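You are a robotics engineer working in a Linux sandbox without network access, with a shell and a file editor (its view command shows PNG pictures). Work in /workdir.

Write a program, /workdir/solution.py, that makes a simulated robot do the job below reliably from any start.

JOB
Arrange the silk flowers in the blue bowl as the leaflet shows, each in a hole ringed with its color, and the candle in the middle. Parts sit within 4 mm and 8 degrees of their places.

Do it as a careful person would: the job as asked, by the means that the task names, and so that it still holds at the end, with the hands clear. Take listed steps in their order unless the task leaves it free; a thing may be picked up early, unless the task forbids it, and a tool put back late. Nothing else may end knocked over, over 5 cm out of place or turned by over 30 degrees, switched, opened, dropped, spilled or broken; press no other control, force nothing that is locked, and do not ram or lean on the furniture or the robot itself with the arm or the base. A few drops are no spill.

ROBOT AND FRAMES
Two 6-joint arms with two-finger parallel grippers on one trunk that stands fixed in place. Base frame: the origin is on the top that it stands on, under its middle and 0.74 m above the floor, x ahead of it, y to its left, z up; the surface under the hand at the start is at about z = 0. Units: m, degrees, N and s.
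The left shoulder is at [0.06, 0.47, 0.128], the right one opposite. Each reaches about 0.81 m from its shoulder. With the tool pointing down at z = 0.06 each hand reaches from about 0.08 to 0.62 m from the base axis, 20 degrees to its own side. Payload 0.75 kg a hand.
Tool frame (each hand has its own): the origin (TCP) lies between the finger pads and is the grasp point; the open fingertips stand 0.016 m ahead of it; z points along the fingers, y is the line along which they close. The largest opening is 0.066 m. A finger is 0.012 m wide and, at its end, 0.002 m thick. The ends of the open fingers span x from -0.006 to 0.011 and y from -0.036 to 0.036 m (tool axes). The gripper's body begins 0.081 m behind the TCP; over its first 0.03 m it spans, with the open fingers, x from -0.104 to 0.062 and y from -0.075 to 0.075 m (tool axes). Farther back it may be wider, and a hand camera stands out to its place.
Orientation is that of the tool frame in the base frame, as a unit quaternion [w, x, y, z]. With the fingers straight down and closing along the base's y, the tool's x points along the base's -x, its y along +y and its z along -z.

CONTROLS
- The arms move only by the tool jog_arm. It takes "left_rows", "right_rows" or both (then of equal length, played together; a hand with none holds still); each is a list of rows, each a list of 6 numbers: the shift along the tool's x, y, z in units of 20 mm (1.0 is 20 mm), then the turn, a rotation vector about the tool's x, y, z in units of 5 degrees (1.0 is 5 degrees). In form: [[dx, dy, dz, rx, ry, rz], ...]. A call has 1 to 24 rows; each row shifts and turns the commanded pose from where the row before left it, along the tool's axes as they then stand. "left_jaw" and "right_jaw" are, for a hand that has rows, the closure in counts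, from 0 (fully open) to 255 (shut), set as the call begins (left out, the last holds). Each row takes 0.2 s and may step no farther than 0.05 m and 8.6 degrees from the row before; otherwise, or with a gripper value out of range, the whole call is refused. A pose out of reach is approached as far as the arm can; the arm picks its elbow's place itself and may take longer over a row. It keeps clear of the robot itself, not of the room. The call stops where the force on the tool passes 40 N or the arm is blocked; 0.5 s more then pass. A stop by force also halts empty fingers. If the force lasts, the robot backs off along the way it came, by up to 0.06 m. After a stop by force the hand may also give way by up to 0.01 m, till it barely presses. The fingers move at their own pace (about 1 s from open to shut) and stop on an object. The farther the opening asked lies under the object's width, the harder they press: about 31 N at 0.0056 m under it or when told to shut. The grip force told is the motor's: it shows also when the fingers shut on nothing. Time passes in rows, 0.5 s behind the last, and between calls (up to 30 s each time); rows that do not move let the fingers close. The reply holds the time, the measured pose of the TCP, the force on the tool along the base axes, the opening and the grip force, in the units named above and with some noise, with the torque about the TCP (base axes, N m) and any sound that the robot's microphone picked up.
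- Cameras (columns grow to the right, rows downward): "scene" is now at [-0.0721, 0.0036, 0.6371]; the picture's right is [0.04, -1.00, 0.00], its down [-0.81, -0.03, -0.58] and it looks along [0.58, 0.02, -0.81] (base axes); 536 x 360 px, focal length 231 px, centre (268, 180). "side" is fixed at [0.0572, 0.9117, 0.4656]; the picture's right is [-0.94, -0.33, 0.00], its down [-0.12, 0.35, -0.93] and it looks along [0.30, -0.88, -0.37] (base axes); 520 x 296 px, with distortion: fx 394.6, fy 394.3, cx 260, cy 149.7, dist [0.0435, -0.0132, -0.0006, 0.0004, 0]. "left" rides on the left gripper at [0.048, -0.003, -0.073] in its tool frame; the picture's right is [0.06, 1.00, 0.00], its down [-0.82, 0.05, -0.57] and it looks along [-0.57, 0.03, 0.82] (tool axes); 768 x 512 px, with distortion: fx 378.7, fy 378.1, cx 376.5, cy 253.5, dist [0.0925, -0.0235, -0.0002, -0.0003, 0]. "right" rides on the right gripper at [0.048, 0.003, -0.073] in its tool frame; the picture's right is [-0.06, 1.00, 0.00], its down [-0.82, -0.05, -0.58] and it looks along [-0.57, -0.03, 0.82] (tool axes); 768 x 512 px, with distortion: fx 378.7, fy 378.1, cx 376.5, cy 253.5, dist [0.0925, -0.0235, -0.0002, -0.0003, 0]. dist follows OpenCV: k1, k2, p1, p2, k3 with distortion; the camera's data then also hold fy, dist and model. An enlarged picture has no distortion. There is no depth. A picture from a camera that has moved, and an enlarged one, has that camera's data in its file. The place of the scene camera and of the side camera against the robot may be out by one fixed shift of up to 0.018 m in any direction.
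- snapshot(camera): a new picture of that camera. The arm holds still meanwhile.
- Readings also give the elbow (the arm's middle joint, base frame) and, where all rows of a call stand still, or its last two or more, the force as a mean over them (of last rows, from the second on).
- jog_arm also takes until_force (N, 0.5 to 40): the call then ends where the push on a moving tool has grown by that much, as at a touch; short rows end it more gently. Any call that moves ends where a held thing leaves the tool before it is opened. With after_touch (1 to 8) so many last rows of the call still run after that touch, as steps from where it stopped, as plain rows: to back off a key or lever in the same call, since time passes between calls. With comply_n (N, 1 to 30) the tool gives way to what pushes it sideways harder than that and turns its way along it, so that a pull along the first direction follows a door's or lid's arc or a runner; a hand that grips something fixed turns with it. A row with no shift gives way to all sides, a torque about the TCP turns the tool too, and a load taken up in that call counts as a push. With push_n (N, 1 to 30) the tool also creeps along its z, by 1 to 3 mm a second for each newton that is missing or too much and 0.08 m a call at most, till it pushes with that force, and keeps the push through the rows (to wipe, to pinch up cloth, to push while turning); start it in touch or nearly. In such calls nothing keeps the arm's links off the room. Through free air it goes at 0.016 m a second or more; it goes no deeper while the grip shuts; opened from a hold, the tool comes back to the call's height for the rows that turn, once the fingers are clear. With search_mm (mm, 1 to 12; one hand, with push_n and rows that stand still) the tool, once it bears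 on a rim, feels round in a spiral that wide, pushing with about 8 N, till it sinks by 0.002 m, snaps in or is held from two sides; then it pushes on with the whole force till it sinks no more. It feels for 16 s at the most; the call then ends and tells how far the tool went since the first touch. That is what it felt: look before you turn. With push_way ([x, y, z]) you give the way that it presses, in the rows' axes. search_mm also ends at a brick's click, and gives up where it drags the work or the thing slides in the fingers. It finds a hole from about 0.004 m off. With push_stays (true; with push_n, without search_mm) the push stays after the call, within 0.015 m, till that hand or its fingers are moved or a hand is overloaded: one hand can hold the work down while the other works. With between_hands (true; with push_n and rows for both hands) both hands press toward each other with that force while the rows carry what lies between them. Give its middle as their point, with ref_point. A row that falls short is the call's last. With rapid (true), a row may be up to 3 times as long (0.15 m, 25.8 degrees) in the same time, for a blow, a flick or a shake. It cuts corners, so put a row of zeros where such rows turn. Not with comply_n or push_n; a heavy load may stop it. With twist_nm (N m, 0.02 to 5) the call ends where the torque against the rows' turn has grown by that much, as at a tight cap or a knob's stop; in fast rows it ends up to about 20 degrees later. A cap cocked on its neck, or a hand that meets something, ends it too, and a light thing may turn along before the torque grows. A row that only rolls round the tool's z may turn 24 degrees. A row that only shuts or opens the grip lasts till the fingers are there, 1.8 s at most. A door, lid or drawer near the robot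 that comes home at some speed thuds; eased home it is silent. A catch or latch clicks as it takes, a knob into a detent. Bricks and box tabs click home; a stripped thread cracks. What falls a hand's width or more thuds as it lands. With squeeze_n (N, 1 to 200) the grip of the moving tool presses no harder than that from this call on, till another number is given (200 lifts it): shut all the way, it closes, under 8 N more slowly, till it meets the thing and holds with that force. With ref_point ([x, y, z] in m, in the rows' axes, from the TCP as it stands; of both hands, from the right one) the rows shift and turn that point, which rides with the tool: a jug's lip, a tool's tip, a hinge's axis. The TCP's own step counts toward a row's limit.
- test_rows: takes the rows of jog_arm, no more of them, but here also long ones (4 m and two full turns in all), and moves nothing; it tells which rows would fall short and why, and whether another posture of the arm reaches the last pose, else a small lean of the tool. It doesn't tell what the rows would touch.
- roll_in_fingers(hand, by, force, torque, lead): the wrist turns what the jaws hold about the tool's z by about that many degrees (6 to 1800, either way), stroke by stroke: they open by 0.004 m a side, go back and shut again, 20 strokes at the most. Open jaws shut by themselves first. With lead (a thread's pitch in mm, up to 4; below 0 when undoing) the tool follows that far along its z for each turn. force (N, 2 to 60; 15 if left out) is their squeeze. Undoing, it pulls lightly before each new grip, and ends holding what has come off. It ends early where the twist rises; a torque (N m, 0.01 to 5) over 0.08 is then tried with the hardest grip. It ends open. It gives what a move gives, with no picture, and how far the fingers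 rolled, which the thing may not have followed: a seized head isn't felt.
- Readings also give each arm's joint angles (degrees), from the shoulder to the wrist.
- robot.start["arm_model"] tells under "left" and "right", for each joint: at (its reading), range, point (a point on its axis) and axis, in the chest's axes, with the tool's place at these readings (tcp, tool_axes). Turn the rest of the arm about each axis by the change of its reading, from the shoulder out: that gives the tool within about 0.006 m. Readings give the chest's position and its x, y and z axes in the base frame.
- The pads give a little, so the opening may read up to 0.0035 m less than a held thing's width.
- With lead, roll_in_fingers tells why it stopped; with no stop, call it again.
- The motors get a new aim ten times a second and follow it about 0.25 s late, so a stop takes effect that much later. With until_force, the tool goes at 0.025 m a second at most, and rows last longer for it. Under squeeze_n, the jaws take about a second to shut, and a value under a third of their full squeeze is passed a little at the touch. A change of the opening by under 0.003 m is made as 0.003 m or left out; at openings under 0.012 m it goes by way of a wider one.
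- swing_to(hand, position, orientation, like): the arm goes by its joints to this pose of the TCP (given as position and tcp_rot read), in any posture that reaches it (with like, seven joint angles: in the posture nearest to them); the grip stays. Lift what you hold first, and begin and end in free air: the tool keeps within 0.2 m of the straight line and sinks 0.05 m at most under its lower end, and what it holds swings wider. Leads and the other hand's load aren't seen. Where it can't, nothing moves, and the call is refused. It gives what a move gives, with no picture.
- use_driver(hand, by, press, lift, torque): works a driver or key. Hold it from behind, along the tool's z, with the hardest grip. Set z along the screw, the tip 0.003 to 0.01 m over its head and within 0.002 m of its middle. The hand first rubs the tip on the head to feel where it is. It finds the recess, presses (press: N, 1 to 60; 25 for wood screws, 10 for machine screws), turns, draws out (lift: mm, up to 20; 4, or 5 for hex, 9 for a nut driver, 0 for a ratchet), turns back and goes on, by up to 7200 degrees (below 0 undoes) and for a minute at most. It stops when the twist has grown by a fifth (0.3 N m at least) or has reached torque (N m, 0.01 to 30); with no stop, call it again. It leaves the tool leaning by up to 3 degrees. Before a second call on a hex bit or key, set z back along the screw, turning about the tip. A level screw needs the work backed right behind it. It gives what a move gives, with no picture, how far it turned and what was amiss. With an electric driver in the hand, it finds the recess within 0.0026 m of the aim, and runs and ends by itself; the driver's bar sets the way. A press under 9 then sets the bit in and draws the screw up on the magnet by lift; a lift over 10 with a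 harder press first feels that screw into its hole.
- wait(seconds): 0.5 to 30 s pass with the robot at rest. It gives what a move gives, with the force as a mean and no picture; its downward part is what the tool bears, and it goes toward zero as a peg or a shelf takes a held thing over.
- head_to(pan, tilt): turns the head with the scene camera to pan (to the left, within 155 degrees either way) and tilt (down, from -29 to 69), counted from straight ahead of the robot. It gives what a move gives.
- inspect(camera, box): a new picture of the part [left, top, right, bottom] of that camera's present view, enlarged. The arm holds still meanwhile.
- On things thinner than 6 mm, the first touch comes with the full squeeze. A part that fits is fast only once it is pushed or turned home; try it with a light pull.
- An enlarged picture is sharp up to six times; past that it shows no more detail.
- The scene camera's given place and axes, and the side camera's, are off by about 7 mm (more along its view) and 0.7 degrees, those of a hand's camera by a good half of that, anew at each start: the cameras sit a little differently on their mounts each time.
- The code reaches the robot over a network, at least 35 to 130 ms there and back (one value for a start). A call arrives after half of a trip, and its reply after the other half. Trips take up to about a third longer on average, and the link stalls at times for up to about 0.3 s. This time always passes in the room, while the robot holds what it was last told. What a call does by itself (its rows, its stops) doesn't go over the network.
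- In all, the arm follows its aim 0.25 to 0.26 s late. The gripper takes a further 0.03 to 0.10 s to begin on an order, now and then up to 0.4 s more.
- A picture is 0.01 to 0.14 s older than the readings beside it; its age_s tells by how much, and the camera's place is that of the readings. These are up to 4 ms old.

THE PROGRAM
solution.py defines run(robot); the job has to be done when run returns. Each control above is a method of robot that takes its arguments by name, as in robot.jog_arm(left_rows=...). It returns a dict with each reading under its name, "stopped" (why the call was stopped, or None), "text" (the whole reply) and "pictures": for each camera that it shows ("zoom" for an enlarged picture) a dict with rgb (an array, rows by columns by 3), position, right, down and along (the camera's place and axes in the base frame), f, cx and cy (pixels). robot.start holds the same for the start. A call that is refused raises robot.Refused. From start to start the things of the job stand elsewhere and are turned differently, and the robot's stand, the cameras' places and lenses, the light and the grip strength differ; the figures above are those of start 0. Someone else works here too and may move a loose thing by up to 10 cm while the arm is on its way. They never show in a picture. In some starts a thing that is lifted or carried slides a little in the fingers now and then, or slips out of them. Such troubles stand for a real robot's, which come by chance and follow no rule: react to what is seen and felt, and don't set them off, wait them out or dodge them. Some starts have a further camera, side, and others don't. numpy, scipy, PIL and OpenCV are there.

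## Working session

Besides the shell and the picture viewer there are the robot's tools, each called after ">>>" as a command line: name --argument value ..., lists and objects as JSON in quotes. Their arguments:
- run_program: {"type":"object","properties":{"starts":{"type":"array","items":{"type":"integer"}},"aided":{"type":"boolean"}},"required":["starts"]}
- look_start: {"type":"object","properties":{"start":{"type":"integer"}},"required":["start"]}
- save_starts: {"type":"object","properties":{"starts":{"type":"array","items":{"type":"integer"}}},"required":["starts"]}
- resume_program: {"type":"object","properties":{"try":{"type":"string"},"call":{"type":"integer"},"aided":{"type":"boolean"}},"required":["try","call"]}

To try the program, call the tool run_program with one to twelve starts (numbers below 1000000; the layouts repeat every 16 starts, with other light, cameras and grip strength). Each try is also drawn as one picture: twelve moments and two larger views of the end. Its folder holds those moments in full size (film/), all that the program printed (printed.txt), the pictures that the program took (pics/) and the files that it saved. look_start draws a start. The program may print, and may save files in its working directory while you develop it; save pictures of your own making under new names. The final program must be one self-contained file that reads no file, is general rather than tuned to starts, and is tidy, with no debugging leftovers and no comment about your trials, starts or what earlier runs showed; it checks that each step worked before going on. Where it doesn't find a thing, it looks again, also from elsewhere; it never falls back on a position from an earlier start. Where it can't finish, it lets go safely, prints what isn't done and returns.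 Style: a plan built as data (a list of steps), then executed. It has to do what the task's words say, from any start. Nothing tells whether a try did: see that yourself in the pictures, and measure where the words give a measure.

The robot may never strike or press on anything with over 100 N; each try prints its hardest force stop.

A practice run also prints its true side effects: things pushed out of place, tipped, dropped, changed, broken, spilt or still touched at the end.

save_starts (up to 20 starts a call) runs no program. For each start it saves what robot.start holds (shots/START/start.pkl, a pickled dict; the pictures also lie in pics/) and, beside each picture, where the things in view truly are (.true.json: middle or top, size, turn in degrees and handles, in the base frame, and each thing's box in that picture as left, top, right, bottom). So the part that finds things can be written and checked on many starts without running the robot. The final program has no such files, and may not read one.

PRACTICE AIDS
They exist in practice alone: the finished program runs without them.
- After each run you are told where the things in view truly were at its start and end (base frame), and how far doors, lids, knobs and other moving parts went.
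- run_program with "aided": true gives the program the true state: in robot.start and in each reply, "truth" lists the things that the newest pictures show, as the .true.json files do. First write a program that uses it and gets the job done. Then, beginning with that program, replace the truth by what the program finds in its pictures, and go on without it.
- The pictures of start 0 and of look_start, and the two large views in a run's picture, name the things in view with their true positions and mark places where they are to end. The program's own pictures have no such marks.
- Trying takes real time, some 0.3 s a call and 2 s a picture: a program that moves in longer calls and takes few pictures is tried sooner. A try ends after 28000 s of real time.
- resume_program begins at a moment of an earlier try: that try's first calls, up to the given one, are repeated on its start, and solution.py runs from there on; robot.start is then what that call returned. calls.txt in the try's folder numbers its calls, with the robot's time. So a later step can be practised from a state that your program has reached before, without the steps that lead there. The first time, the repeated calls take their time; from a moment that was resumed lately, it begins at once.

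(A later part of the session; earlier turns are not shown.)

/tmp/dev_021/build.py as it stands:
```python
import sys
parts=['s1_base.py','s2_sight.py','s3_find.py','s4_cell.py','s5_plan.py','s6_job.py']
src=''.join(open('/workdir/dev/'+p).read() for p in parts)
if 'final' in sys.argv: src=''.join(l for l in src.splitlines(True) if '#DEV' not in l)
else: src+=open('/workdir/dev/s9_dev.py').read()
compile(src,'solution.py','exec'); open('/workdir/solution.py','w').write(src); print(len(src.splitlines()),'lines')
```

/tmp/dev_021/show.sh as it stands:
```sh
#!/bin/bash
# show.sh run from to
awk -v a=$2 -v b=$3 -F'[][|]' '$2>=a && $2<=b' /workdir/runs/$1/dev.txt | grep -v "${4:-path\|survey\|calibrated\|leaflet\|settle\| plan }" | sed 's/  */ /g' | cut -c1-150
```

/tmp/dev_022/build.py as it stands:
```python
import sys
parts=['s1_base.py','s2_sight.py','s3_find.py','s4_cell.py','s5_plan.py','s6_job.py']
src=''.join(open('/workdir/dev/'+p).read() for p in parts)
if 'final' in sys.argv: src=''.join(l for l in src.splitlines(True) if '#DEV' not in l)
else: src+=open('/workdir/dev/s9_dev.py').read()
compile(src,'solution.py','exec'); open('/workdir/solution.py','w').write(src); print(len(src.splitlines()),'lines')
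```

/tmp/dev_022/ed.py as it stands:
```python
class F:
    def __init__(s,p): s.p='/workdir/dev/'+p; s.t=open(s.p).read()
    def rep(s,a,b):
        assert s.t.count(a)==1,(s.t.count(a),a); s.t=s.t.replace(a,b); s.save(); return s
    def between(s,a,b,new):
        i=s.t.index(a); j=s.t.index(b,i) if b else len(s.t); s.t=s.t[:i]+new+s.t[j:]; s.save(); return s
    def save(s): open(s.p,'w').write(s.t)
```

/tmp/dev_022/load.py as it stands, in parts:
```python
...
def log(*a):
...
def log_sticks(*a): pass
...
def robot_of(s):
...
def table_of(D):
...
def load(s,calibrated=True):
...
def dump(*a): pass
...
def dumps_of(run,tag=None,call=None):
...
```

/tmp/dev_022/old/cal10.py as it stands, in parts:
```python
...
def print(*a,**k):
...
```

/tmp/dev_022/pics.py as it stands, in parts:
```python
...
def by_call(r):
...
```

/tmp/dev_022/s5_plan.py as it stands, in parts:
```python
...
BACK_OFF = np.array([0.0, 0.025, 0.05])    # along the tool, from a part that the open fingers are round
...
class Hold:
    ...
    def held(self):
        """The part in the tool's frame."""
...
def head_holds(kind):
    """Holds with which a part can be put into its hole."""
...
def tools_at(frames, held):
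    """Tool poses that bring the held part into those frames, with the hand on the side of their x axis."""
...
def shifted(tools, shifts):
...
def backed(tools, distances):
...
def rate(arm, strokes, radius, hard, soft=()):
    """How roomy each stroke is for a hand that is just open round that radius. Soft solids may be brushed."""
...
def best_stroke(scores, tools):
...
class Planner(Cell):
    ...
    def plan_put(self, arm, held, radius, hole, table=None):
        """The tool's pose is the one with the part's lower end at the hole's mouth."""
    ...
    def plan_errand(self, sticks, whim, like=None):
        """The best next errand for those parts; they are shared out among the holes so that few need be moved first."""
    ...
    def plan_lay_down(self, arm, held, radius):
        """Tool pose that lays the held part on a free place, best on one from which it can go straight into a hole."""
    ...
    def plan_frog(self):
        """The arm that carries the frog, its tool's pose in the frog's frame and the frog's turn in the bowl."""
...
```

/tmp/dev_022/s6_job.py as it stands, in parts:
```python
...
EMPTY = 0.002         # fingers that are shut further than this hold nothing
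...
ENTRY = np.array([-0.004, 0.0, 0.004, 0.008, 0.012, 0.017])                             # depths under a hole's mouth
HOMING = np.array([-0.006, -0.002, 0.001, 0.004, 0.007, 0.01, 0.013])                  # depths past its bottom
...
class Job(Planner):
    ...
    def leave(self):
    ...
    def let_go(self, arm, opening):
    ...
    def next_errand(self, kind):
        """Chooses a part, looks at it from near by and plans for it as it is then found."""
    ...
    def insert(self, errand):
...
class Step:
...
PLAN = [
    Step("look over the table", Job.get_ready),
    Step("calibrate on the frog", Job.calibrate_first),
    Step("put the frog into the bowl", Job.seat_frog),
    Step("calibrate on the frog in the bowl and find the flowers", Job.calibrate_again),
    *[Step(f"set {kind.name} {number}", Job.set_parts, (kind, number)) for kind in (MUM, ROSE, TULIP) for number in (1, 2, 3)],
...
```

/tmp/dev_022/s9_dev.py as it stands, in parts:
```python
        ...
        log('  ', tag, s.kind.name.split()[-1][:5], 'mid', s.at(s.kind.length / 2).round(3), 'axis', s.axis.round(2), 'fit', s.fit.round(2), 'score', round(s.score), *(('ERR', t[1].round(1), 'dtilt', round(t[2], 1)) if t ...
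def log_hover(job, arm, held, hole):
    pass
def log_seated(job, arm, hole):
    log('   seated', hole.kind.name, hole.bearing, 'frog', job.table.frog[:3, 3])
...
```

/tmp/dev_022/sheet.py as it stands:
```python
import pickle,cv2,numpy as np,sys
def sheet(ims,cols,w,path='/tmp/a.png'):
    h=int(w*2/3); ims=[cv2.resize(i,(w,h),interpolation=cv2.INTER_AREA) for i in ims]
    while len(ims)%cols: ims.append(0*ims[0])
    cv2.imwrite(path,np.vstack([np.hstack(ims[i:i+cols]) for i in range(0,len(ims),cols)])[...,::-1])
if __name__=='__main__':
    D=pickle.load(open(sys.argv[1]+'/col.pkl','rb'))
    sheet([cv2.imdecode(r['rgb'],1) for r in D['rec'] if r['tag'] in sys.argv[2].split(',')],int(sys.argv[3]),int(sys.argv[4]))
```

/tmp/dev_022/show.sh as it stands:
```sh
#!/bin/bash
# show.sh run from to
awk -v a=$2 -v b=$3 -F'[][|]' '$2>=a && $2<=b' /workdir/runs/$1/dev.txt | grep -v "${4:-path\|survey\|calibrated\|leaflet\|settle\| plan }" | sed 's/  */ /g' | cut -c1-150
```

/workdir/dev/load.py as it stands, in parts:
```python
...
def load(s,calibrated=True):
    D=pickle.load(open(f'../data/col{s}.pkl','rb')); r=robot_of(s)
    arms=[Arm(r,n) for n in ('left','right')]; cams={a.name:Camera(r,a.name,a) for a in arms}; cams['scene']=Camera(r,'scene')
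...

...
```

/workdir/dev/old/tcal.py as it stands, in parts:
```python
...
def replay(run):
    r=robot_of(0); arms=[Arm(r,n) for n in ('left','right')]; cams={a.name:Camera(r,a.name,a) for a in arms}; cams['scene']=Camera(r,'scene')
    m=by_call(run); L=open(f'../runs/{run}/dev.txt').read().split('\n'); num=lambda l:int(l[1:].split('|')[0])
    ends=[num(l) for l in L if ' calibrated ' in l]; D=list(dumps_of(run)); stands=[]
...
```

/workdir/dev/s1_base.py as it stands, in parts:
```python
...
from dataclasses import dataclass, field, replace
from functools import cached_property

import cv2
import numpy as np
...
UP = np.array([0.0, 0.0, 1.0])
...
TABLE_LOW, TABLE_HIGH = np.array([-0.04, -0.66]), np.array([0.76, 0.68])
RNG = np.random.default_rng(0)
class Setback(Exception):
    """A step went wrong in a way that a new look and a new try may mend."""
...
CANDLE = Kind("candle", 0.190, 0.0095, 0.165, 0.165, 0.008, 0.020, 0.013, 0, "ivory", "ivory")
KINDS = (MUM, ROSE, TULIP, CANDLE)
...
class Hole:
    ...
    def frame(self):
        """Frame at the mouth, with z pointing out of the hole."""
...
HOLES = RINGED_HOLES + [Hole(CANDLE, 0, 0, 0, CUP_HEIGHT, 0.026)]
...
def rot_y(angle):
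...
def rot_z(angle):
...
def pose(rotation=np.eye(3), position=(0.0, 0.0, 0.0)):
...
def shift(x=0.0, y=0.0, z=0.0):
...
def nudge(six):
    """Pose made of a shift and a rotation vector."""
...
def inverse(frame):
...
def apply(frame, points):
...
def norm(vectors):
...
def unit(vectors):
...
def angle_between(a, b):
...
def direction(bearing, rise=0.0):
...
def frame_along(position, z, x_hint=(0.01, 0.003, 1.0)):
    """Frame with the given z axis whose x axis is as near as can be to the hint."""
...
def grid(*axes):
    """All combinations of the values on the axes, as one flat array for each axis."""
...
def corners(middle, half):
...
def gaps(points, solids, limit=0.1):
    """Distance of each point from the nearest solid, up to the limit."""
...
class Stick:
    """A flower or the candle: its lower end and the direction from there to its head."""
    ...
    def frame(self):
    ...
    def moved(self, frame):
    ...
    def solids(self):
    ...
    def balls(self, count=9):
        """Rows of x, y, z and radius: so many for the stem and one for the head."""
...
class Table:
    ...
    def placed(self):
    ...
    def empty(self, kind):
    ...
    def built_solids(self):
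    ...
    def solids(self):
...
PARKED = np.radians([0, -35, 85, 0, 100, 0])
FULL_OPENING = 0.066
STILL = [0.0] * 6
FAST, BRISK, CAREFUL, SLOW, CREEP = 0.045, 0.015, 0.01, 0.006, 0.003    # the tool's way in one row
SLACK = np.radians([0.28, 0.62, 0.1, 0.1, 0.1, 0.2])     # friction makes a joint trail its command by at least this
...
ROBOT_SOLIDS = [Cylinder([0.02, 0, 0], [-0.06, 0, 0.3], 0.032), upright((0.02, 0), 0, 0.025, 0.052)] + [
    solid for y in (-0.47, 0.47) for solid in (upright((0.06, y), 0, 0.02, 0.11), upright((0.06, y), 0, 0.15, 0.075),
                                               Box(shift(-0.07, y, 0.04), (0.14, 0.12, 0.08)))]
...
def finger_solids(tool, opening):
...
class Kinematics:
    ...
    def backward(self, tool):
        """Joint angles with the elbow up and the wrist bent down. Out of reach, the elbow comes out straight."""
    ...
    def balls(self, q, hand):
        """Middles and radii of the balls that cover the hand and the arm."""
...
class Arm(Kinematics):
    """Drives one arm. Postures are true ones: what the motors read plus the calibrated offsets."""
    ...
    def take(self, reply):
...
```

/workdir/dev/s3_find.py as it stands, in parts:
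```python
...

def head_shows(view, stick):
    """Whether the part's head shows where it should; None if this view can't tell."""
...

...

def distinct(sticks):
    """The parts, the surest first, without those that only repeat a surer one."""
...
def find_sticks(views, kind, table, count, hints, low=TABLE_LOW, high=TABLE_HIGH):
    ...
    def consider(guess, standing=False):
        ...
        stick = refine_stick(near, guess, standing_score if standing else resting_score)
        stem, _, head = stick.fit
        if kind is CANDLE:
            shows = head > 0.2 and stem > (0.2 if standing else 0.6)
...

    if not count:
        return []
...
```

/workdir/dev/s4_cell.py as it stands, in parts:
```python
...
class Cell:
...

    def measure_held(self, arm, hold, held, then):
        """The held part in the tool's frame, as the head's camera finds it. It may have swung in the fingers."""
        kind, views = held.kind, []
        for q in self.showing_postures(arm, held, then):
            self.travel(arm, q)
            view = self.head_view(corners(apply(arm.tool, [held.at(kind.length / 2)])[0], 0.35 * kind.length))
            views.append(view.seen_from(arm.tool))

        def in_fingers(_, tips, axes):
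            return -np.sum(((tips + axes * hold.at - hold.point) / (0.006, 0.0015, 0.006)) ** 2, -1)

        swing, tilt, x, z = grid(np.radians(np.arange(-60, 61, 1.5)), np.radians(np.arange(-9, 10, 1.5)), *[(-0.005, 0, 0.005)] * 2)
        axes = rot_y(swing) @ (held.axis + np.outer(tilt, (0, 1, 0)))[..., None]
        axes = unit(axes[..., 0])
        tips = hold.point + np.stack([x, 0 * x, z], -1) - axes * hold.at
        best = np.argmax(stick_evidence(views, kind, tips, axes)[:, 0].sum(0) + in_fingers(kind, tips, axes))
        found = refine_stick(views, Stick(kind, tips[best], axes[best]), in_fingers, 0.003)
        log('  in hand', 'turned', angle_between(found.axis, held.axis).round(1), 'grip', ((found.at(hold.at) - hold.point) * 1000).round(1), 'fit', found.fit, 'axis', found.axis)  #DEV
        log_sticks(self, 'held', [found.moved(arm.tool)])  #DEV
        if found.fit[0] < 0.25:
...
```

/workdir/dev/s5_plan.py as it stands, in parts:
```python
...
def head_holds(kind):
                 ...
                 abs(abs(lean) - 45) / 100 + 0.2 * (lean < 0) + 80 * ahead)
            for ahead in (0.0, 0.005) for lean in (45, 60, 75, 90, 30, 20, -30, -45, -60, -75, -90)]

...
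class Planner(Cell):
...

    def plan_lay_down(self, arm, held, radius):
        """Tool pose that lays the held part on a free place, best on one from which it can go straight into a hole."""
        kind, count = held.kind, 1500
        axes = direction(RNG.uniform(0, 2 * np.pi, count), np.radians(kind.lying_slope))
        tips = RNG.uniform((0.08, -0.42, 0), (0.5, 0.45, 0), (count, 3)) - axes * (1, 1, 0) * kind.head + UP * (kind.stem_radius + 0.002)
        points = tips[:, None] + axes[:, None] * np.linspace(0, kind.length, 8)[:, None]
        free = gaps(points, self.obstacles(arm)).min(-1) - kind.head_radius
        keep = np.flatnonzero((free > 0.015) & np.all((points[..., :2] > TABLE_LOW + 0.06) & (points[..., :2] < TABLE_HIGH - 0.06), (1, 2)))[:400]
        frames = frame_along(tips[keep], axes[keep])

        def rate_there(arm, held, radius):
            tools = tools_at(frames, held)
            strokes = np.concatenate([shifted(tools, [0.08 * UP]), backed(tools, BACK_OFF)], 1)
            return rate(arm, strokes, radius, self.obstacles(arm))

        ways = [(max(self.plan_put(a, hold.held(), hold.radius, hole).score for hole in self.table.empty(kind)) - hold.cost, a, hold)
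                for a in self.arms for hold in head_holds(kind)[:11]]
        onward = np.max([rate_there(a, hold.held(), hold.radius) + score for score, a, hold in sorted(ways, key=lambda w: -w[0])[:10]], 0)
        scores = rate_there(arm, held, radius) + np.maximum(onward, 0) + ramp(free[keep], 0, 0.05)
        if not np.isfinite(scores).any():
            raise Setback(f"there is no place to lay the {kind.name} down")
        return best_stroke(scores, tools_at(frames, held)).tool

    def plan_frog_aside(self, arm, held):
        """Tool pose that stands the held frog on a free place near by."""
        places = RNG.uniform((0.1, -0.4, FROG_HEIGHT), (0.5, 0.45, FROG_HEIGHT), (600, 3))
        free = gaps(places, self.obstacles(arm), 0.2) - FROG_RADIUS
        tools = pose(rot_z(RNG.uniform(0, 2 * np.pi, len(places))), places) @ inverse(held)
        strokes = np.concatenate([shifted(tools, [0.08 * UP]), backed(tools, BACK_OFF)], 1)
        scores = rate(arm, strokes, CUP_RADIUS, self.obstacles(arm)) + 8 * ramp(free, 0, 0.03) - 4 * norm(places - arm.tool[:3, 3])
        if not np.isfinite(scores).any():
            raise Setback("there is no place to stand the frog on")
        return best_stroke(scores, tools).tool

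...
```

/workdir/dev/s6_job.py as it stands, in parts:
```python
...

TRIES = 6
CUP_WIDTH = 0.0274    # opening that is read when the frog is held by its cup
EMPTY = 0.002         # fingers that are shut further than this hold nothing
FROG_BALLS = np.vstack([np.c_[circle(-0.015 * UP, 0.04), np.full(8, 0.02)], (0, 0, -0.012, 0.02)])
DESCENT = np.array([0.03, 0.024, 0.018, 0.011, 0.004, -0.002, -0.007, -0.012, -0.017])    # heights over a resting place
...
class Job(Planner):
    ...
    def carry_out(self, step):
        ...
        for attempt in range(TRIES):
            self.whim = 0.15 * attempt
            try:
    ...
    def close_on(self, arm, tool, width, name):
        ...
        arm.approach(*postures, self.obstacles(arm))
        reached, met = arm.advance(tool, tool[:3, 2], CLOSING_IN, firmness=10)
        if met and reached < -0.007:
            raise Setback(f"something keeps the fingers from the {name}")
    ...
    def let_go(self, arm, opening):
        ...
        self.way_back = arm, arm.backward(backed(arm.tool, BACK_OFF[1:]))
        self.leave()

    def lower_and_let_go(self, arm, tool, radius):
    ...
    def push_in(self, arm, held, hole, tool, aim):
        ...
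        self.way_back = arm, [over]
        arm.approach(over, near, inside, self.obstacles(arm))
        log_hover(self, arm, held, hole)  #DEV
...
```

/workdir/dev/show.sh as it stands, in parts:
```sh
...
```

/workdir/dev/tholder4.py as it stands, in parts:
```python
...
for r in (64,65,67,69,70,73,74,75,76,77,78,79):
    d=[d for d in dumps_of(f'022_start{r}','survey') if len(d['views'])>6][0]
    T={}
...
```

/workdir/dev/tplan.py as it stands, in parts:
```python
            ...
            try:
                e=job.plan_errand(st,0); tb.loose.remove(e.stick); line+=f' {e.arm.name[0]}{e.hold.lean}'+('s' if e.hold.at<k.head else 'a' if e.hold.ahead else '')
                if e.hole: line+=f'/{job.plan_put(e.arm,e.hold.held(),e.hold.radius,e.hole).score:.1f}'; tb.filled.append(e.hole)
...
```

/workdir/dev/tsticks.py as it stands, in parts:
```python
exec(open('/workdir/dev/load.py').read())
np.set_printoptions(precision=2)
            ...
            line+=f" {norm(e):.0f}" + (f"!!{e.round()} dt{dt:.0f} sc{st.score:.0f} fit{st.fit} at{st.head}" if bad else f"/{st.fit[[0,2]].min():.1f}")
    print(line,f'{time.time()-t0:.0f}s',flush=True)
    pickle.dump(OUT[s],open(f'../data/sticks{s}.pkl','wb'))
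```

```bash
cd /workdir/dev; ./show.sh 022_start69 613 620; ./show.sh 022_start73 238 246;  ./show.sh 022_start73 296 302; python - <<'EOF'
import re,glob,numpy as np
A=[]
for f in glob.glob('../runs/022_start*/dev.txt'):
    for l in open(f):
        if 'at grasp' in l: A.append([float(x) for x in re.findall(r'-?\d+\.?\d*(?:e-?\d+)?',l.split('at grasp')[1])])
A=np.array(A); e=np.linalg.norm(A[:,:3],axis=1); print(len(A),np.percentile(e,[50,75,90,95,100]).round(1),A[:,:3].mean(0).round(1),A[:,:3].std(0).round(1))
EOF
```

```text
[613|698|1104s] approach [-0.2 2.3 -2.7] [-0.03 0.41 -0.31 0.58 -0.23 -0.04] lag [ 0.03 -0.41 0.31 -0.58 0.23 0.04] way [-1.2 -1.8 5.3 -2. -4.6 1.8] -
[614|699|1105s] approach [-0.2 0.3 -0.5] [ 0.11 0.25 -0.3 -0.18 0.29 -0.31] lag [-0.05 -0.59 0.53 -0.46 0.02 0.26] way [-1.2 -1.8 5.3 -2. -4.6 1.8] -0
[615|700|1106s] approach [ 0.6 -0.3 -0.1] [-0.1 0.22 -0.35 0.06 0.28 0.08] lag [ 0. -0.7 0.7 -0.48 -0.12 0.22] way [-1.2 -1.8 5.3 -2. -4.6 1.8] 0.3
[616|701|1107s] advance -16 [-0.3 0. -0.2] [ 5. 4.7 -0.6] [ 0. 0.2 -0.3 -0. 0.3 0.1] -0.3
[617|702|1109s] advance -6 [ 0.1 1.3 -3.6] [2.2 3.9 0.8] [ 0.2 -0.4 -0.1 0. 0.2 0. ] 1.1
[618|703|1110s] advance 0 [-0. 1.6 -4.7] [1.9 3. 1.8] [ 0.2 -0.6 0.1 0.1 0.1 -0. ] 2.1
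[618|703|1110s] at grasp [ 0.8 -1.4 -4.7] [1.9 3. 1.8]
[619|704|1112s] STOPPED stopped in row 6 (right hand): the held thing left the tool; the commanded pose is now the measured one
[619|704|1112s] grip 0.0 0.032
[620|705|1114s] SETBACK Setback('the fingers did not close on the red rose') 
[620|705|1114s] STEP set red rose 3 4
[238|270|444s] approach [-3. -1.4 -4.9] [ 0.27 0.48 -0.02 -0.22 0.18 0.02] lag [ 0.08 -1.39 -0.39 0.67 -0.19 -0.24] way [ 1.8 2.5 -1.6 2. -1.8 1.8] 0.
[239|271|447s] approach [-1.3 -0.2 2.6] [ 0.14 -0.53 0.34 -0.27 -0.16 0.29] lag [-0.01 -1.07 -0.59 0.83 -0.09 -0.41] way [ 1.8 2.5 -1.6 2. -1.8 1.8] 0
[240|272|448s] approach [-0.2 0.8 0.4] [-0.17 -0.11 0.37 0.64 0.01 -0.03] lag [ 0.08 -1.02 -0.78 0.51 -0.09 -0.4 ] way [ 1.8 2.5 -1.6 2. -1.8 1.8] 2.2
[241|273|449s] approach [-1. 0.6 -0. ] [-0.08 -0.18 0.54 0.58 -0.09 -0.36] lag [ 0.11 -0.94 -0.99 0.28 -0.06 -0.25] way [ 1.8 2.5 -1.6 2. -1.8 1.8] 2.
[242|274|450s] advance -16 [-0.3 -0. 0.3] [-2.4 2.4 0.5] [-0. 0. 0.2 0.4 -0.2 -0.5] -0.9
[243|275|452s] advance -6 [ 1.8 -1.8 1.4] [-3.4 1.5 1.3] [ 0.2 0.3 -0.8 -0.4 -0.1 0.5] -0.1
[244|276|453s] advance 0 [-1.4 -1.3 0. ] [-2.3 2. 0.8] [-0.1 0.3 -0.5 -0.5 0.3 0.4] -0.6
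[244|276|453s] at grasp [-1. -1.5 0. ] [-2.3 2. 0.8]
[245|277|456s] grip 0.0 0.036
[246|278|458s] SETBACK Setback('the fingers did not close on the white chrysanthemum') 
[246|278|458s] STEP set white chrysanthemum 3 1
[296|336|560s] approach [ -2.5 3. -15.2] [-0.04 1.31 0.18 -0.4 0.25 0.31] lag [ 0.04 -1.31 -0.18 0.4 -0.25 -0.31] way [ 1.3 2.1 -1.6 2. -2. 1.8] -1.6
[297|337|562s] approach [-1.2 0.6 -4.8] [ 0.04 0.33 0.21 -0.11 -0.04 0.2 ] lag [ 0.01 -1.54 -0.33 0.48 -0.22 -0.44] way [ 1.3 2.1 -1.6 2. -2. 1.8] -3.
[298|338|563s] approach [-1.3 0.8 -2. ] [ 0.03 0.03 0.25 -0.14 0.09 -0.14] lag [-0. -1.55 -0.46 0.55 -0.27 -0.38] way [ 1.3 2.1 -1.6 2. -2. 1.8] -2.8
[299|339|564s] advance -16 [ 1.7 0.9 -3.2] [-4.5 2.2 1.2] [-0. -0.7 0.7 0.1 -0.2 -0.1] 2.2
[300|340|566s] advance -6 [ 4.6 -0.7 -1.6] [-3.3 1.3 1.4] [ 0.2 -0.3 -0. 0.4 -0.4 -0.3] 2.4
[301|341|568s] advance 0 [ 4.8 0.2 -3.4] [-3.5 3.2 3. ] [ 0.2 -0.4 -0.3 -0. 0.3 -0.3] 4.0
[301|341|568s] at grasp [ 4.5 1.6 -3.4] [-3.5 3.2 3. ]
[302|342|570s] grip 0.0 0.036
151 [1.  2.  3.7 5.4 7.7] [ 0.1  0.  -0.8] [0.9 1.  1.7]
```

```bash
cd /workdir/dev; cat > tpre.py <<'EOF'
from tclose import *
from pics import by_call
r0=robot_of(0); arms={n:Arm(r0,n) for n in ('left','right')}; cams={n:Camera(r0,n,a) for n,a in arms.items()}
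nums=lambda s:[float(x) for x in re.findall(r'-?\d+\.?\d*(?:e-?\d+)?',s)]
rows=[]; ims=[]
for r in (64,65,67,69,70,73,74,75,76,77,78,79):
    run=f'022_start{r}'; m=by_call(run); D={d['call']:d for d in dumps_of(run,'close')}; L=open(f'../runs/{run}/dev.txt').read().split('\n')[:-1]
    for i,l in enumerate(L):
        if 'errand' not in l: continue
        c=int(l[1:].split('|')[0]); d=D.get(c)
        if d is None or ' at 0.0' in l: continue
        n=l.split('errand ')[1].split()[0]; lean=nums(l.split('lean')[1])[0]; head=np.array(nums(l.split('[')[-1])); k=d['extra'].kind
        cl=[x for x in L[i-6:i] if ' close ' in x and x.startswith(f'[{c}|')]
        ax=min(([np.array(nums(x.split('mid')[1])[:3]),np.array(nums(x.split('axis')[1])[:3])] for x in cl),key=lambda p:norm(p[0]+p[1]*(k.head-k.length/2)-head))[1]; ax=unit(ax)
        st=Stick(k,head-ax*k.head,ax); v0=d['views'][0]
        if v0.camera.name!=n: continue
        a=arms[n]; a.offset=d['arms'][n=='right'][0]; cam=cams[n]; cam.error=np.zeros(6); E=inverse(cam.locate(v0.given))@v0.frame; cam.error=np.r_[E[:3,3],Rotation.from_matrix(E[:3,:3]).as_rotvec()]; cam.table_tone=v0.camera.table_tone
        c2=min(x for x in m if x>c); p=m[c2]
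        if n not in p: continue
        j=json.load(open(p[:-4]+'.json')); j['rgb']=cv2.imread(p)[...,::-1].copy(); v=View(cam,j,[]); tool=v.frame@inverse(cam.mount@nudge(cam.error))
        v.blockers=finger_solids(tool,0.06)+d['table'].built_solids()
        def prior(kind,tips,axes): return -np.sum(((tips+axes*k.head-st.head)/0.004)**2,-1)*0.5-np.sum(((tips-st.tip)/0.005)**2,-1)*0.5
        s=refine_stick([v],st,prior,0.003); dl=(s.head-st.head)@tool[:3,:3]*1000
        nxt=L[i+1:]; e=next((q for q,x in enumerate(nxt) if 'SETBACK' in x or 'in hand' in x),None)
        at=[nums(x.split('at grasp')[1])[:3] for x in nxt[:e] if 'at grasp' in x]
        if not at: continue
        g=nums(nxt[e].split('grip')[1])[:3] if 'in hand' in nxt[e] else None
        rows.append((r,c,KINDS.index(k),lean,dl,np.array(at[0]),g,s.fit))
        if g is None or norm(dl)>4.5:
            print(r,c,k.name[-5:],lean,'delta',dl,'at',at[0],'grip',g,s.fit.round(2).tolist())
            im=v.rgb.copy(); draw_stick(im,v,st,(0,255,255)); draw_stick(im,v,s,(255,0,255)); cv2.putText(im,f'{r}:{c} {g is not None}',(5,500),0,1.0,(0,255,255),2); ims.append(im)
for k in range(4):
    X=[x for x in rows if x[2]==k and x[6]]; dl=np.array([x[4] for x in X]); y=np.array([x[5]+x[6] for x in X])
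    print(k,len(X),'delta mean',dl.mean(0),'sd',dl.std(0),'| y sd',y.std(0),'resid sd',(y-dl).std(0),'corr',[round(np.corrcoef(dl[:,i],y[:,i])[0,1],2) for i in (0,2)])
sheet(ims[:16],4,450)
EOF
python tpre.py
```

```text
64 233 hemum -90.0 delta [-3.2 -1.2 -2.5] at [-0.1, 0.2, 0.4] grip None [0.99, 0.9, 0.96]
64 567  rose -120.0 delta [ 1.1 -0.4 -0.5] at [0.7, 0.7, -2.0] grip None [1.0, 1.0, 1.0]
64 795 tulip -45.0 delta [-4.7 -3.1 -3.6] at [0.6, 0.4, -0.4] grip [0.7, -0.2, -0.8] [0.54, 0.62, 0.49]
67 351  rose 90.0 delta [-4.1 -2.5 -3.6] at [-0.0, -0.4, -0.9] grip [-4.0, 0.0, -0.4] [0.0, 0.0, 1.0]
67 459 tulip 75.0 delta [-0.9  3.2 -3. ] at [-0.2, 0.2, -2.7] grip [0.5, -0.3, -2.4] [0.0, 0.0, 1.0]
69 609  rose -60.0 delta [ 1.4 -0.1  1.1] at [0.8, -1.4, -4.7] grip None [0.89, 0.76, 1.0]
73 232 hemum 30.0 delta [ 2.6  4.2 -1.3] at [-1.0, -1.5, 0.0] grip None [0.0, 0.0, 0.68]
73 291 hemum 45.0 delta [ 2.   1.7 -1.6] at [4.5, 1.6, -3.4] grip None [0.0, 0.0, 0.72]
73 378 hemum 45.0 delta [ 2.   3.9 -1.9] at [0.6, 0.9, 0.4] grip [-1.4, 0.6, -1.3] [0.0, 0.0, 0.82]
77 425 tulip 75.0 delta [-3.2  3.2 -1. ] at [-0.4, -0.9, -0.9] grip [-0.3, -0.2, -1.5] [0.0, 0.0, 1.0]
79 198 hemum 60.0 delta [-2.5  3.7  0.5] at [0.4, 0.1, -0.1] grip [-3.8, -0.4, -0.6] [0.0, 0.0, 0.86]
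0 37 delta mean [-0.1  0.1 -0.2] sd [1.7 1.8 1.1] | y sd [2.4 0.8 1.9] resid sd [2.5 1.8 2.1] corr [np.float64(0.3), np.float64(0.09)]
1 39 delta mean [-0.3  0.2 -0.3] sd [1.  1.2 0.9] | y sd [3.8 1.5 2.2] resid sd [3.7 1.8 2.2] corr [np.float64(0.2), np.float64(0.18)]
2 39 delta mean [-0.7  0.2 -0.9] sd [1.7 1.4 1.2] | y sd [1.9 1.  2.4] resid sd [2.3 1.8 2.7] corr [np.float64(0.19), np.float64(-0.0)]
3 12 delta mean [-0.7 -0.2  0.1] sd [1.2 0.9 0.6] | y sd [2.3 0.6 3.2] resid sd [2.5 0.9 3.1] corr [np.float64(0.15), np.float64(0.16)]
```

View /tmp/a.png

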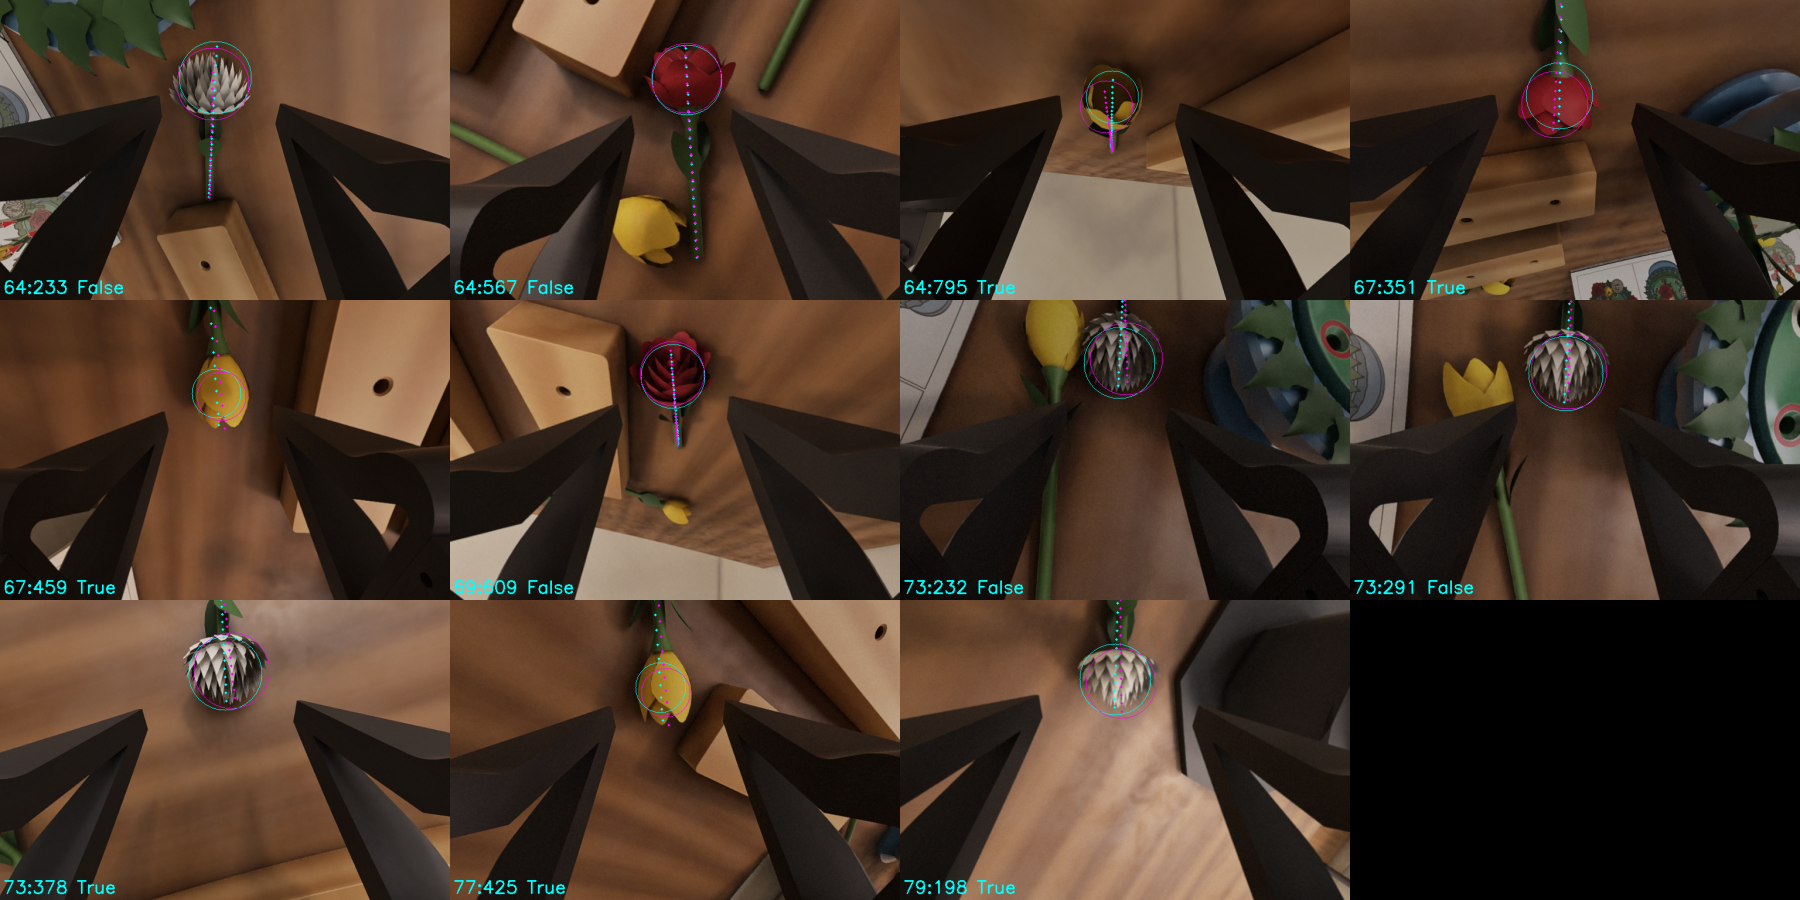

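```bash
cd /workdir/dev; python - <<'EOF'
import re,glob,numpy as np
nums=lambda s:[float(x) for x in re.findall(r'-?\d+\.?\d*(?:e-?\d+)?',s)]
R={}
for f in glob.glob('../runs/02[12]_start*/dev.txt'):
    cur=None
    for l in open(f):
        if ' close ' in l: kind=l.split('close ')[1][:5]
        if 'errand' in l: cur=dict(lean=nums(l.split('lean')[1])[0],f=f) if 'None' not in l else None
        if cur and '  grip 0' in l: cur['w']=nums(l.split('grip')[1])[0]
        if cur and 'in hand' in l and 'w' in cur:
            g=np.array(nums(l.split('grip')[1])[:3]); ax=np.array(nums(l.split('axis')[1])[:3]); R.setdefault(kind,[]).append((-g@ax,cur['w']*1000,cur['lean'],nums(l.split('turned')[1])[0],f)); cur=None
for k,v in R.items():
    if k=='candl': continue
    a=np.array([x[:4] for x in v]); print(k,len(a))
    for lo in range(-8,8,2):
        m=(a[:,0]>=lo)&(a[:,0]<lo+2)
        if m.any(): print('   pad is',lo,lo+2,'mm above nominal: n',m.sum(),'width',np.sort(a[m,1]).round(1)[[0,m.sum()//2,-1]],'turn',a[m,3].mean().round(1))
EOF
```

```text
chrys 74
   pad is -6 -4 mm above nominal: n 1 width [36. 36. 36.] turn 2.6
   pad is -4 -2 mm above nominal: n 17 width [34.2 35.3 37.2] turn 1.8
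   pad is -2 0 mm above nominal: n 26 width [33.2 35.4 36.9] turn 2.0
   pad is 0 2 mm above nominal: n 22 width [33.9 35.5 37.4] turn 2.0
   pad is 2 4 mm above nominal: n 2 width [34.3 36.  36. ] turn 1.3
   pad is 4 6 mm above nominal: n 3 width [34.3 34.6 35. ] turn 1.9
   pad is 6 8 mm above nominal: n 3 width [34.2 35.6 36.5] turn 4.2
rose  73
   pad is -6 -4 mm above nominal: n 2 width [33.9 34.5 34.5] turn 3.8
   pad is -4 -2 mm above nominal: n 9 width [31.9 33.3 36.1] turn 2.9
   pad is -2 0 mm above nominal: n 22 width [31.3 33.  35.6] turn 1.9
   pad is 0 2 mm above nominal: n 22 width [31.2 33.4 37.2] turn 1.9
   pad is 2 4 mm above nominal: n 8 width [32.2 35.7 36.7] turn 1.5
   pad is 4 6 mm above nominal: n 5 width [31.2 34.3 36. ] turn 4.1
   pad is 6 8 mm above nominal: n 2 width [34.6 35.4 35.4] turn 6.0
tulip 72
   pad is -8 -6 mm above nominal: n 1 width [23. 23. 23.] turn 1.6
   pad is -6 -4 mm above nominal: n 2 width [21.8 23.5 23.5] turn 2.1
   pad is -4 -2 mm above nominal: n 11 width [20.9 23.  24.6] turn 1.2
   pad is -2 0 mm above nominal: n 25 width [21.7 23.3 24.7] turn 1.6
   pad is 0 2 mm above nominal: n 21 width [22.3 23.5 25.2] turn 1.6
   pad is 2 4 mm above nominal: n 10 width [22.2 24.1 24.6] turn 1.2
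   pad is 4 6 mm above nominal: n 2 width [24.5 24.8 24.8] turn 1.9
```

```bash
cd /workdir/dev; python - <<'EOF'
from ed import F
f=F('s3_find.py')
f.between('        stem, _, head = stick.fit\n','    if not count:','''        if (convincing(stick, standing) and (standing or supported(stick, solids))
                and all(norm(stick.head - other.head) > 0.028 for other in table.placed())):
            found.append(stick)

''')
f.rep('def distinct(sticks):','''def convincing(stick, standing):
    """Whether the part fits the pictures well enough. A head that shows clearly makes up for a hidden stem."""
    stem, _, head = stick.fit
    if stick.kind is CANDLE:
        return head > 0.2 and stem > (0.2 if standing else 0.6)
    if standing:
        return head > 0.85 and stick.score > 12
    return (head > 0.2 and stem > 0.28 and stick.score > 22) or (head > 0.8 and stick.score > 30)


def distinct(sticks):''')
f=F('s4_cell.py')
f.between('    def measure_held',None,'''    def measure_held(self, arm, hold, held, then):
        """The held part in the tool's frame, as the head's camera finds it."""
        kind = held.kind
        for _ in range(3):
            views = []
            for q in self.showing_postures(arm, held, then):
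                self.travel(arm, q)
                view = self.head_view(corners(apply(arm.tool, [held.at(kind.length / 2)])[0], 0.4 * kind.length))
                views.append(view.seen_from(arm.tool))
            found = fit_held(views, held, hold.at, hold.point)
            dump(self, 'held', views, held)  #DEV
            log('  in hand', 'turned', angle_between(found.axis, held.axis).round(1), 'grip', ((found.at(hold.at) - hold.point) * 1000).round(1), 'fit', found.fit, 'axis', found.axis)  #DEV
            log_sticks(self, 'held', [found.moved(arm.tool)])  #DEV
            if arm.opening < EMPTY:
                break
            if found.fit[0] > 0.25 and found.fit[1] > 0.2:
                return found
        raise Setback(f"the {kind.name} is not to be seen in the hand")
''')
F('s3_find.py').rep('def head_shows','''def fit_held(views, held, at, pad):
    """The part that was gripped at that length by the pad. It may since have swung and slid in the fingers."""
    def in_fingers(_, tips, axes):
        offset = tips + axes * at - pad
        slide = np.sum(offset * axes, -1)
        return -norm((offset - axes * slide[..., None]) / (0.006, 0.0015, 0.006)) ** 2 - np.log1p((slide / 0.005) ** 2)

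    def likeliest(tips, axes):
        best = np.argmax(stick_evidence(views, held.kind, tips, axes)[:, 0].sum(0) + in_fingers(None, tips, axes))
        return Stick(held.kind, tips[best], axes[best])

    swing, tilt, x, z = grid(np.radians(np.arange(-60, 61, 1.5)), np.radians(np.arange(-9, 10, 1.5)), *[(-0.005, 0, 0.005)] * 2)
    axes = unit((rot_y(swing) @ (held.axis + np.outer(tilt, (0, 1, 0)))[..., None])[..., 0])
    swung = likeliest(pad + np.stack([x, 0 * x, z], -1) - axes * at, axes)
    tips = swung.at(np.arange(-0.03, 0.03, 0.001))
    return refine_stick(views, likeliest(tips, swung.axis + 0 * tips), in_fingers, 0.003)


def head_shows''')
F('s6_job.py').rep("EMPTY = 0.002         # fingers that are shut further than this hold nothing\n","").rep('TRIES = 6','TRIES = 10').rep('self.whim = 0.15 * attempt','self.whim = 0.15 * min(attempt, 4)')
F('s1_base.py').rep("FULL_OPENING = 0.066\n","FULL_OPENING = 0.066\nEMPTY = 0.002    # fingers that are shut further than this hold nothing\n")
f=F('s6_job.py')
f.between('''        arm.approach(over, near, inside, self.obstacles(arm))''','''        self.leave()
        return False''','''        with suppress(Setback):
            arm.approach(over, near, inside, self.obstacles(arm))
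            self.way_back = arm, [level, over]
            self.table.tried.add(hole)
            depth, met = arm.advance(tool, -axis, ENTRY, firmness=12)
            if not met:
                depth, met = arm.advance(tool, -axis, hole.depth + HOMING, firmness=6.5)
            log('  pushed', round(depth * 1000, 1), met, arm.force, arm.opening)  #DEV
            if met and depth > hole.depth - 0.008:
                return True
        log('  NOT IN')  #DEV
''')
f.rep('''CLOSING_IN, firmness=10)
''','''CLOSING_IN, firmness=12)
        if not met and norm((arm.tool - tool)[:3, 3]) > 0.0022:
            reached, met = arm.advance(tool, tool[:3, 2], [0.0], firmness=8)
''')
f=F('s5_plan.py')
f.rep("for ahead in (0.0, 0.005) for lean","for ahead in (0.0, max(0.005, 0.016 - kind.head_radius)) for lean")
f.between('    def plan_lay_down','    def plan_frog_aside','''    def plan_lay_down(self, arm, held, radius):
        """Tool pose that lays the held part on a free place, best on one from which it can go straight into a hole.

        Where the fingers would meet the table first, the part's head is let go from a little higher.
        """
        kind, count = held.kind, 1500
        axes = direction(RNG.uniform(0, 2 * np.pi, count), np.radians(kind.lying_slope))
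        tips = RNG.uniform((0.08, -0.42, 0), (0.5, 0.45, 0), (count, 3)) - axes * (1, 1, 0) * kind.head
        tips[:, 2] = kind.stem_radius + 0.002
        points = tips[:, None] + axes[:, None] * np.linspace(0, kind.length, 8)[:, None]
        free = gaps(points, self.obstacles(arm)).min(-1) - kind.head_radius
        on_table = np.all((points[..., :2] > TABLE_LOW + 0.06) & (points[..., :2] < TABLE_HIGH - 0.06), (1, 2))
        keep = np.flatnonzero((free > 0.015) & on_table)[:400]
        frames = frame_along(tips[keep], axes[keep])

        def rate_there(arm, tools, radius):
            strokes = np.concatenate([shifted(tools, [0.08 * UP]), backed(tools, BACK_OFF)], 1)
            return rate(arm, strokes, radius, self.obstacles(arm))

        def put_score(way):
            arm, hold = way
            return max(self.plan_put(arm, hold.held(), hold.radius, hole).score for hole in self.table.empty(kind)) - hold.cost

        ways = sorted(((put_score(way), *way) for way in product(self.arms, head_holds(kind))), key=lambda way: -way[0])
        onward = np.max([rate_there(a, tools_at(frames, hold.held()), hold.radius) + score for score, a, hold in ways[:24]], 0)
        for raised in np.radians([0, 2, 5, 10, 18, 30]):
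            tools = tools_at(frames @ pose(rot_y(raised)), held)
            scores = rate_there(arm, tools, radius) + np.maximum(onward, 0) + ramp(free[keep], 0, 0.05)
            if np.isfinite(scores).sum() > 3:
                return best_stroke(scores, tools).tool
        raise Setback(f"there is no place to lay the {kind.name} down")

''')
F('s1_base.py').rep("from functools import cached_property\n","from functools import cached_property\nfrom itertools import product\n")
EOF
cat > trand.py <<'EOF'
# random lying places of one part among the others: how often is there a way to get it into a hole
exec(open('/workdir/dev/load.py').read())
k=KINDS[int(sys.argv[1])]; N=int(sys.argv[2]); G=np.random.default_rng(1)
for s in map(int,sys.argv[3:]):
    D=pickle.load(open(f'../data/col{s}.pkl','rb')); job=Job(robot_of(s)); job.table=tb=table_of(D); t0=time.time()
    all_=[Stick([k for k in KINDS if k.name==n][0],t,a) for n,t,a in pickle.load(open(f'../data/sticks{s}.pkl','rb'))]
    arm,g,turn=job.plan_frog(); tb.frog=pose(rot_z(turn),[*tb.bowl,0.077]); line=f'{s}:'
    for n in range(N):
        tb.loose=[x for x in all_ if KINDS.index(x.kind)>KINDS.index(k)]
        mine=[h for h in HOLES if h.kind is k]; last=mine[G.integers(len(mine))]
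        tb.filled=[h for h in HOLES if KINDS.index(h.kind)<=KINDS.index(k) and h is not last]
        while True:
            a=direction(G.uniform(0,7),np.radians(k.lying_slope)); st=Stick(k,G.uniform((0.08,-0.45,k.stem_radius),(0.58,0.5,k.stem_radius))-a*(1,1,0)*k.length/2,a); b=st.balls(20)
            if (gaps(b[:,:3],tb.solids()+ROBOT_SOLIDS)-b[:,3]).min()>0: break
        tb.loose.append(st); line+=' '
        for _ in range(4):
            try:
                e=job.plan_errand([st],0); tb.loose.remove(st); line+=f'{e.arm.name[0]}{e.hold.lean}'+('s' if e.hold.at<k.head else 'a' if e.hold.ahead else '')
                if e.hole: break
                st=e.hold.held().moved(job.plan_lay_down(e.arm,e.hold.held(),e.hold.radius)); line+='>'
                st=Stick(k,st.tip*(1,1,0)+UP*k.stem_radius,direction(np.arctan2(st.axis[1],st.axis[0]),np.radians(k.lying_slope))); tb.loose.append(st)
            except Setback as x: line+=f'!!{str(x)[:8]}{st.tip[:2].round(2).tolist()}{st.head[:2].round(2).tolist()}'; break
    print(line,f'{time.time()-t0:.0f}s',flush=True)
EOF
python build.py; python lint.py; (python trand.py 3 12 0 1 2 3 4 5 & python trand.py 3 12 8 10 12 13 14 15; wait)
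```

```text
2198 lines
undefined {}
unused ['_', '__getattr__', 'log_hover', 'run', 'time']
odd attrs set()
long [1778, 2176, 2193, 2198]
8: r60a l-75a l60a r90s>r60a l90a r60a r60a r-90s>r60a l75a r75a l-75a r90s>r60a 13s
0: r-75a l-75a l60a r-90s>l60a l-115s>l60a r60a>l60a l-90s>l60a r75a l-75a r-90s>l45a r90s>l60a l-90a>l60a 19s
10: l-90s>l60a l90a l60a l60a r60a l60a l-90s>l60a r90a l45a l-90s>l45a r60a r60a 12s
1: r60a l-90s>l60a l75a r-90a l75a r-90s>l60a r60a r60a r90a l-90s>l60a l90s>l60a r60a 13s
12: l60a l60a l60a l-90a>l60a l60a r90s>r60a l-75a l60a r-90s>r60a r-60a l-60a l60a 12s
13: r-90s>r60a l-75a r-75a l60a r60a l45a l-75a r60a r60a r90s>r60a r60a l60a 10s
2: l60a r90s>r60a r-90s>r60a l-90s>l60a l60a r60a l-115s>l60a r60a l60a r-90s>l45a l-75a r-90a 15s
14: l-90a l-60a r-90a r60a l60a r60a l-90s>l60a l90s>l60a r-115s>l60a r-75a r60a r90s>l60a 13s
3: r60a r90a l-115s>l60a r90a r-90s>r45a r75a r90a>r60a l-90s>l45a r-90s>r60a r60a l60a r90s>r60a 19s
15: r-90s>r60a r90s>r60a l45a l-90s>l60a l90a r60a r60a l60a r60a r-90s>r60a l-90a l60a 14s
4: r60a r-90s>r60a r-90s>r60a l90s>l60a l75a r60a l-90s>l60a r90s>l60a r-90s>r60a r60a r60a r90s>r60a 21s
5: l-90s>l60a r90s>l60a r-90s>r60a l75a l-90s>l60a l45a l45a l-90s>l60a r60a r60a l90a r60a 18s
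```

```bash
cd /workdir/dev; (python trand.py 0 30 0 1 2 3 4 5 6 7 > /tmp/r1 & python trand.py 1 30 8 9 10 11 12 13 14 15 > /tmp/r2; wait); cat /tmp/r1 /tmp/r2 | python -c "
import sys,re
for l in sys.stdin: print(l.split(':')[0],'moves',l.count('>'),'long',len(re.findall(r'>[^ ]*>[^ ]*>',l)),re.findall(r'!!.*?\]\[.*?\]',l))"
```

```text
0 moves 5 long 0 ['!!no hand [0.4, 0.05][0.5, 0.07]']
1 moves 0 long 0 []
2 moves 1 long 0 []
3 moves 1 long 0 []
4 moves 1 long 0 []
5 moves 2 long 0 ['!!no hand [0.52, 0.05][0.47, 0.14]']
6 moves 1 long 0 []
7 moves 0 long 0 ['!!no hand [0.24, 0.02][0.34, 0.03]']
8 moves 11 long 0 []
9 moves 4 long 0 []
10 moves 7 long 0 []
11 moves 10 long 0 ['!!no hand [0.34, 0.13][0.43, 0.16]']
12 moves 6 long 0 ['!!no hand [0.14, -0.01][0.24, 0.02]']
13 moves 12 long 0 []
14 moves 6 long 0 []
15 moves 8 long 0 []
```

```bash
cd /workdir/dev; python - <<'EOF'
from ed import F
f=F('s9_dev.py'); f.rep('''def log_hover(job, arm, held, hole):
    pass
''',''); f.t+='''
def lay_candle(job):
    errand = job.next_errand(CANDLE); job.take(errand); arm = errand.arm
    if int(job.robot.start['left_position'][0] * 1e4) % 2: return job.put_back()
    held = errand.hold.held(); tool = job.plan_lay_down(arm, held, errand.hold.radius)
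    job.travel(arm, arm.backward(shift(z=0.11) @ tool)); log('DROP', held.moved(tool).tip); job.let_go(arm, 0.05)
PLAN.insert(-3, Step('lay candle', lay_candle))
'''; f.save()
EOF
python build.py; python lint.py
```

```text
2203 lines
undefined {}
unused ['run', 'time', '__getattr__', '_']
odd attrs set()
long [1778, 2176, 2191, 2196]
```

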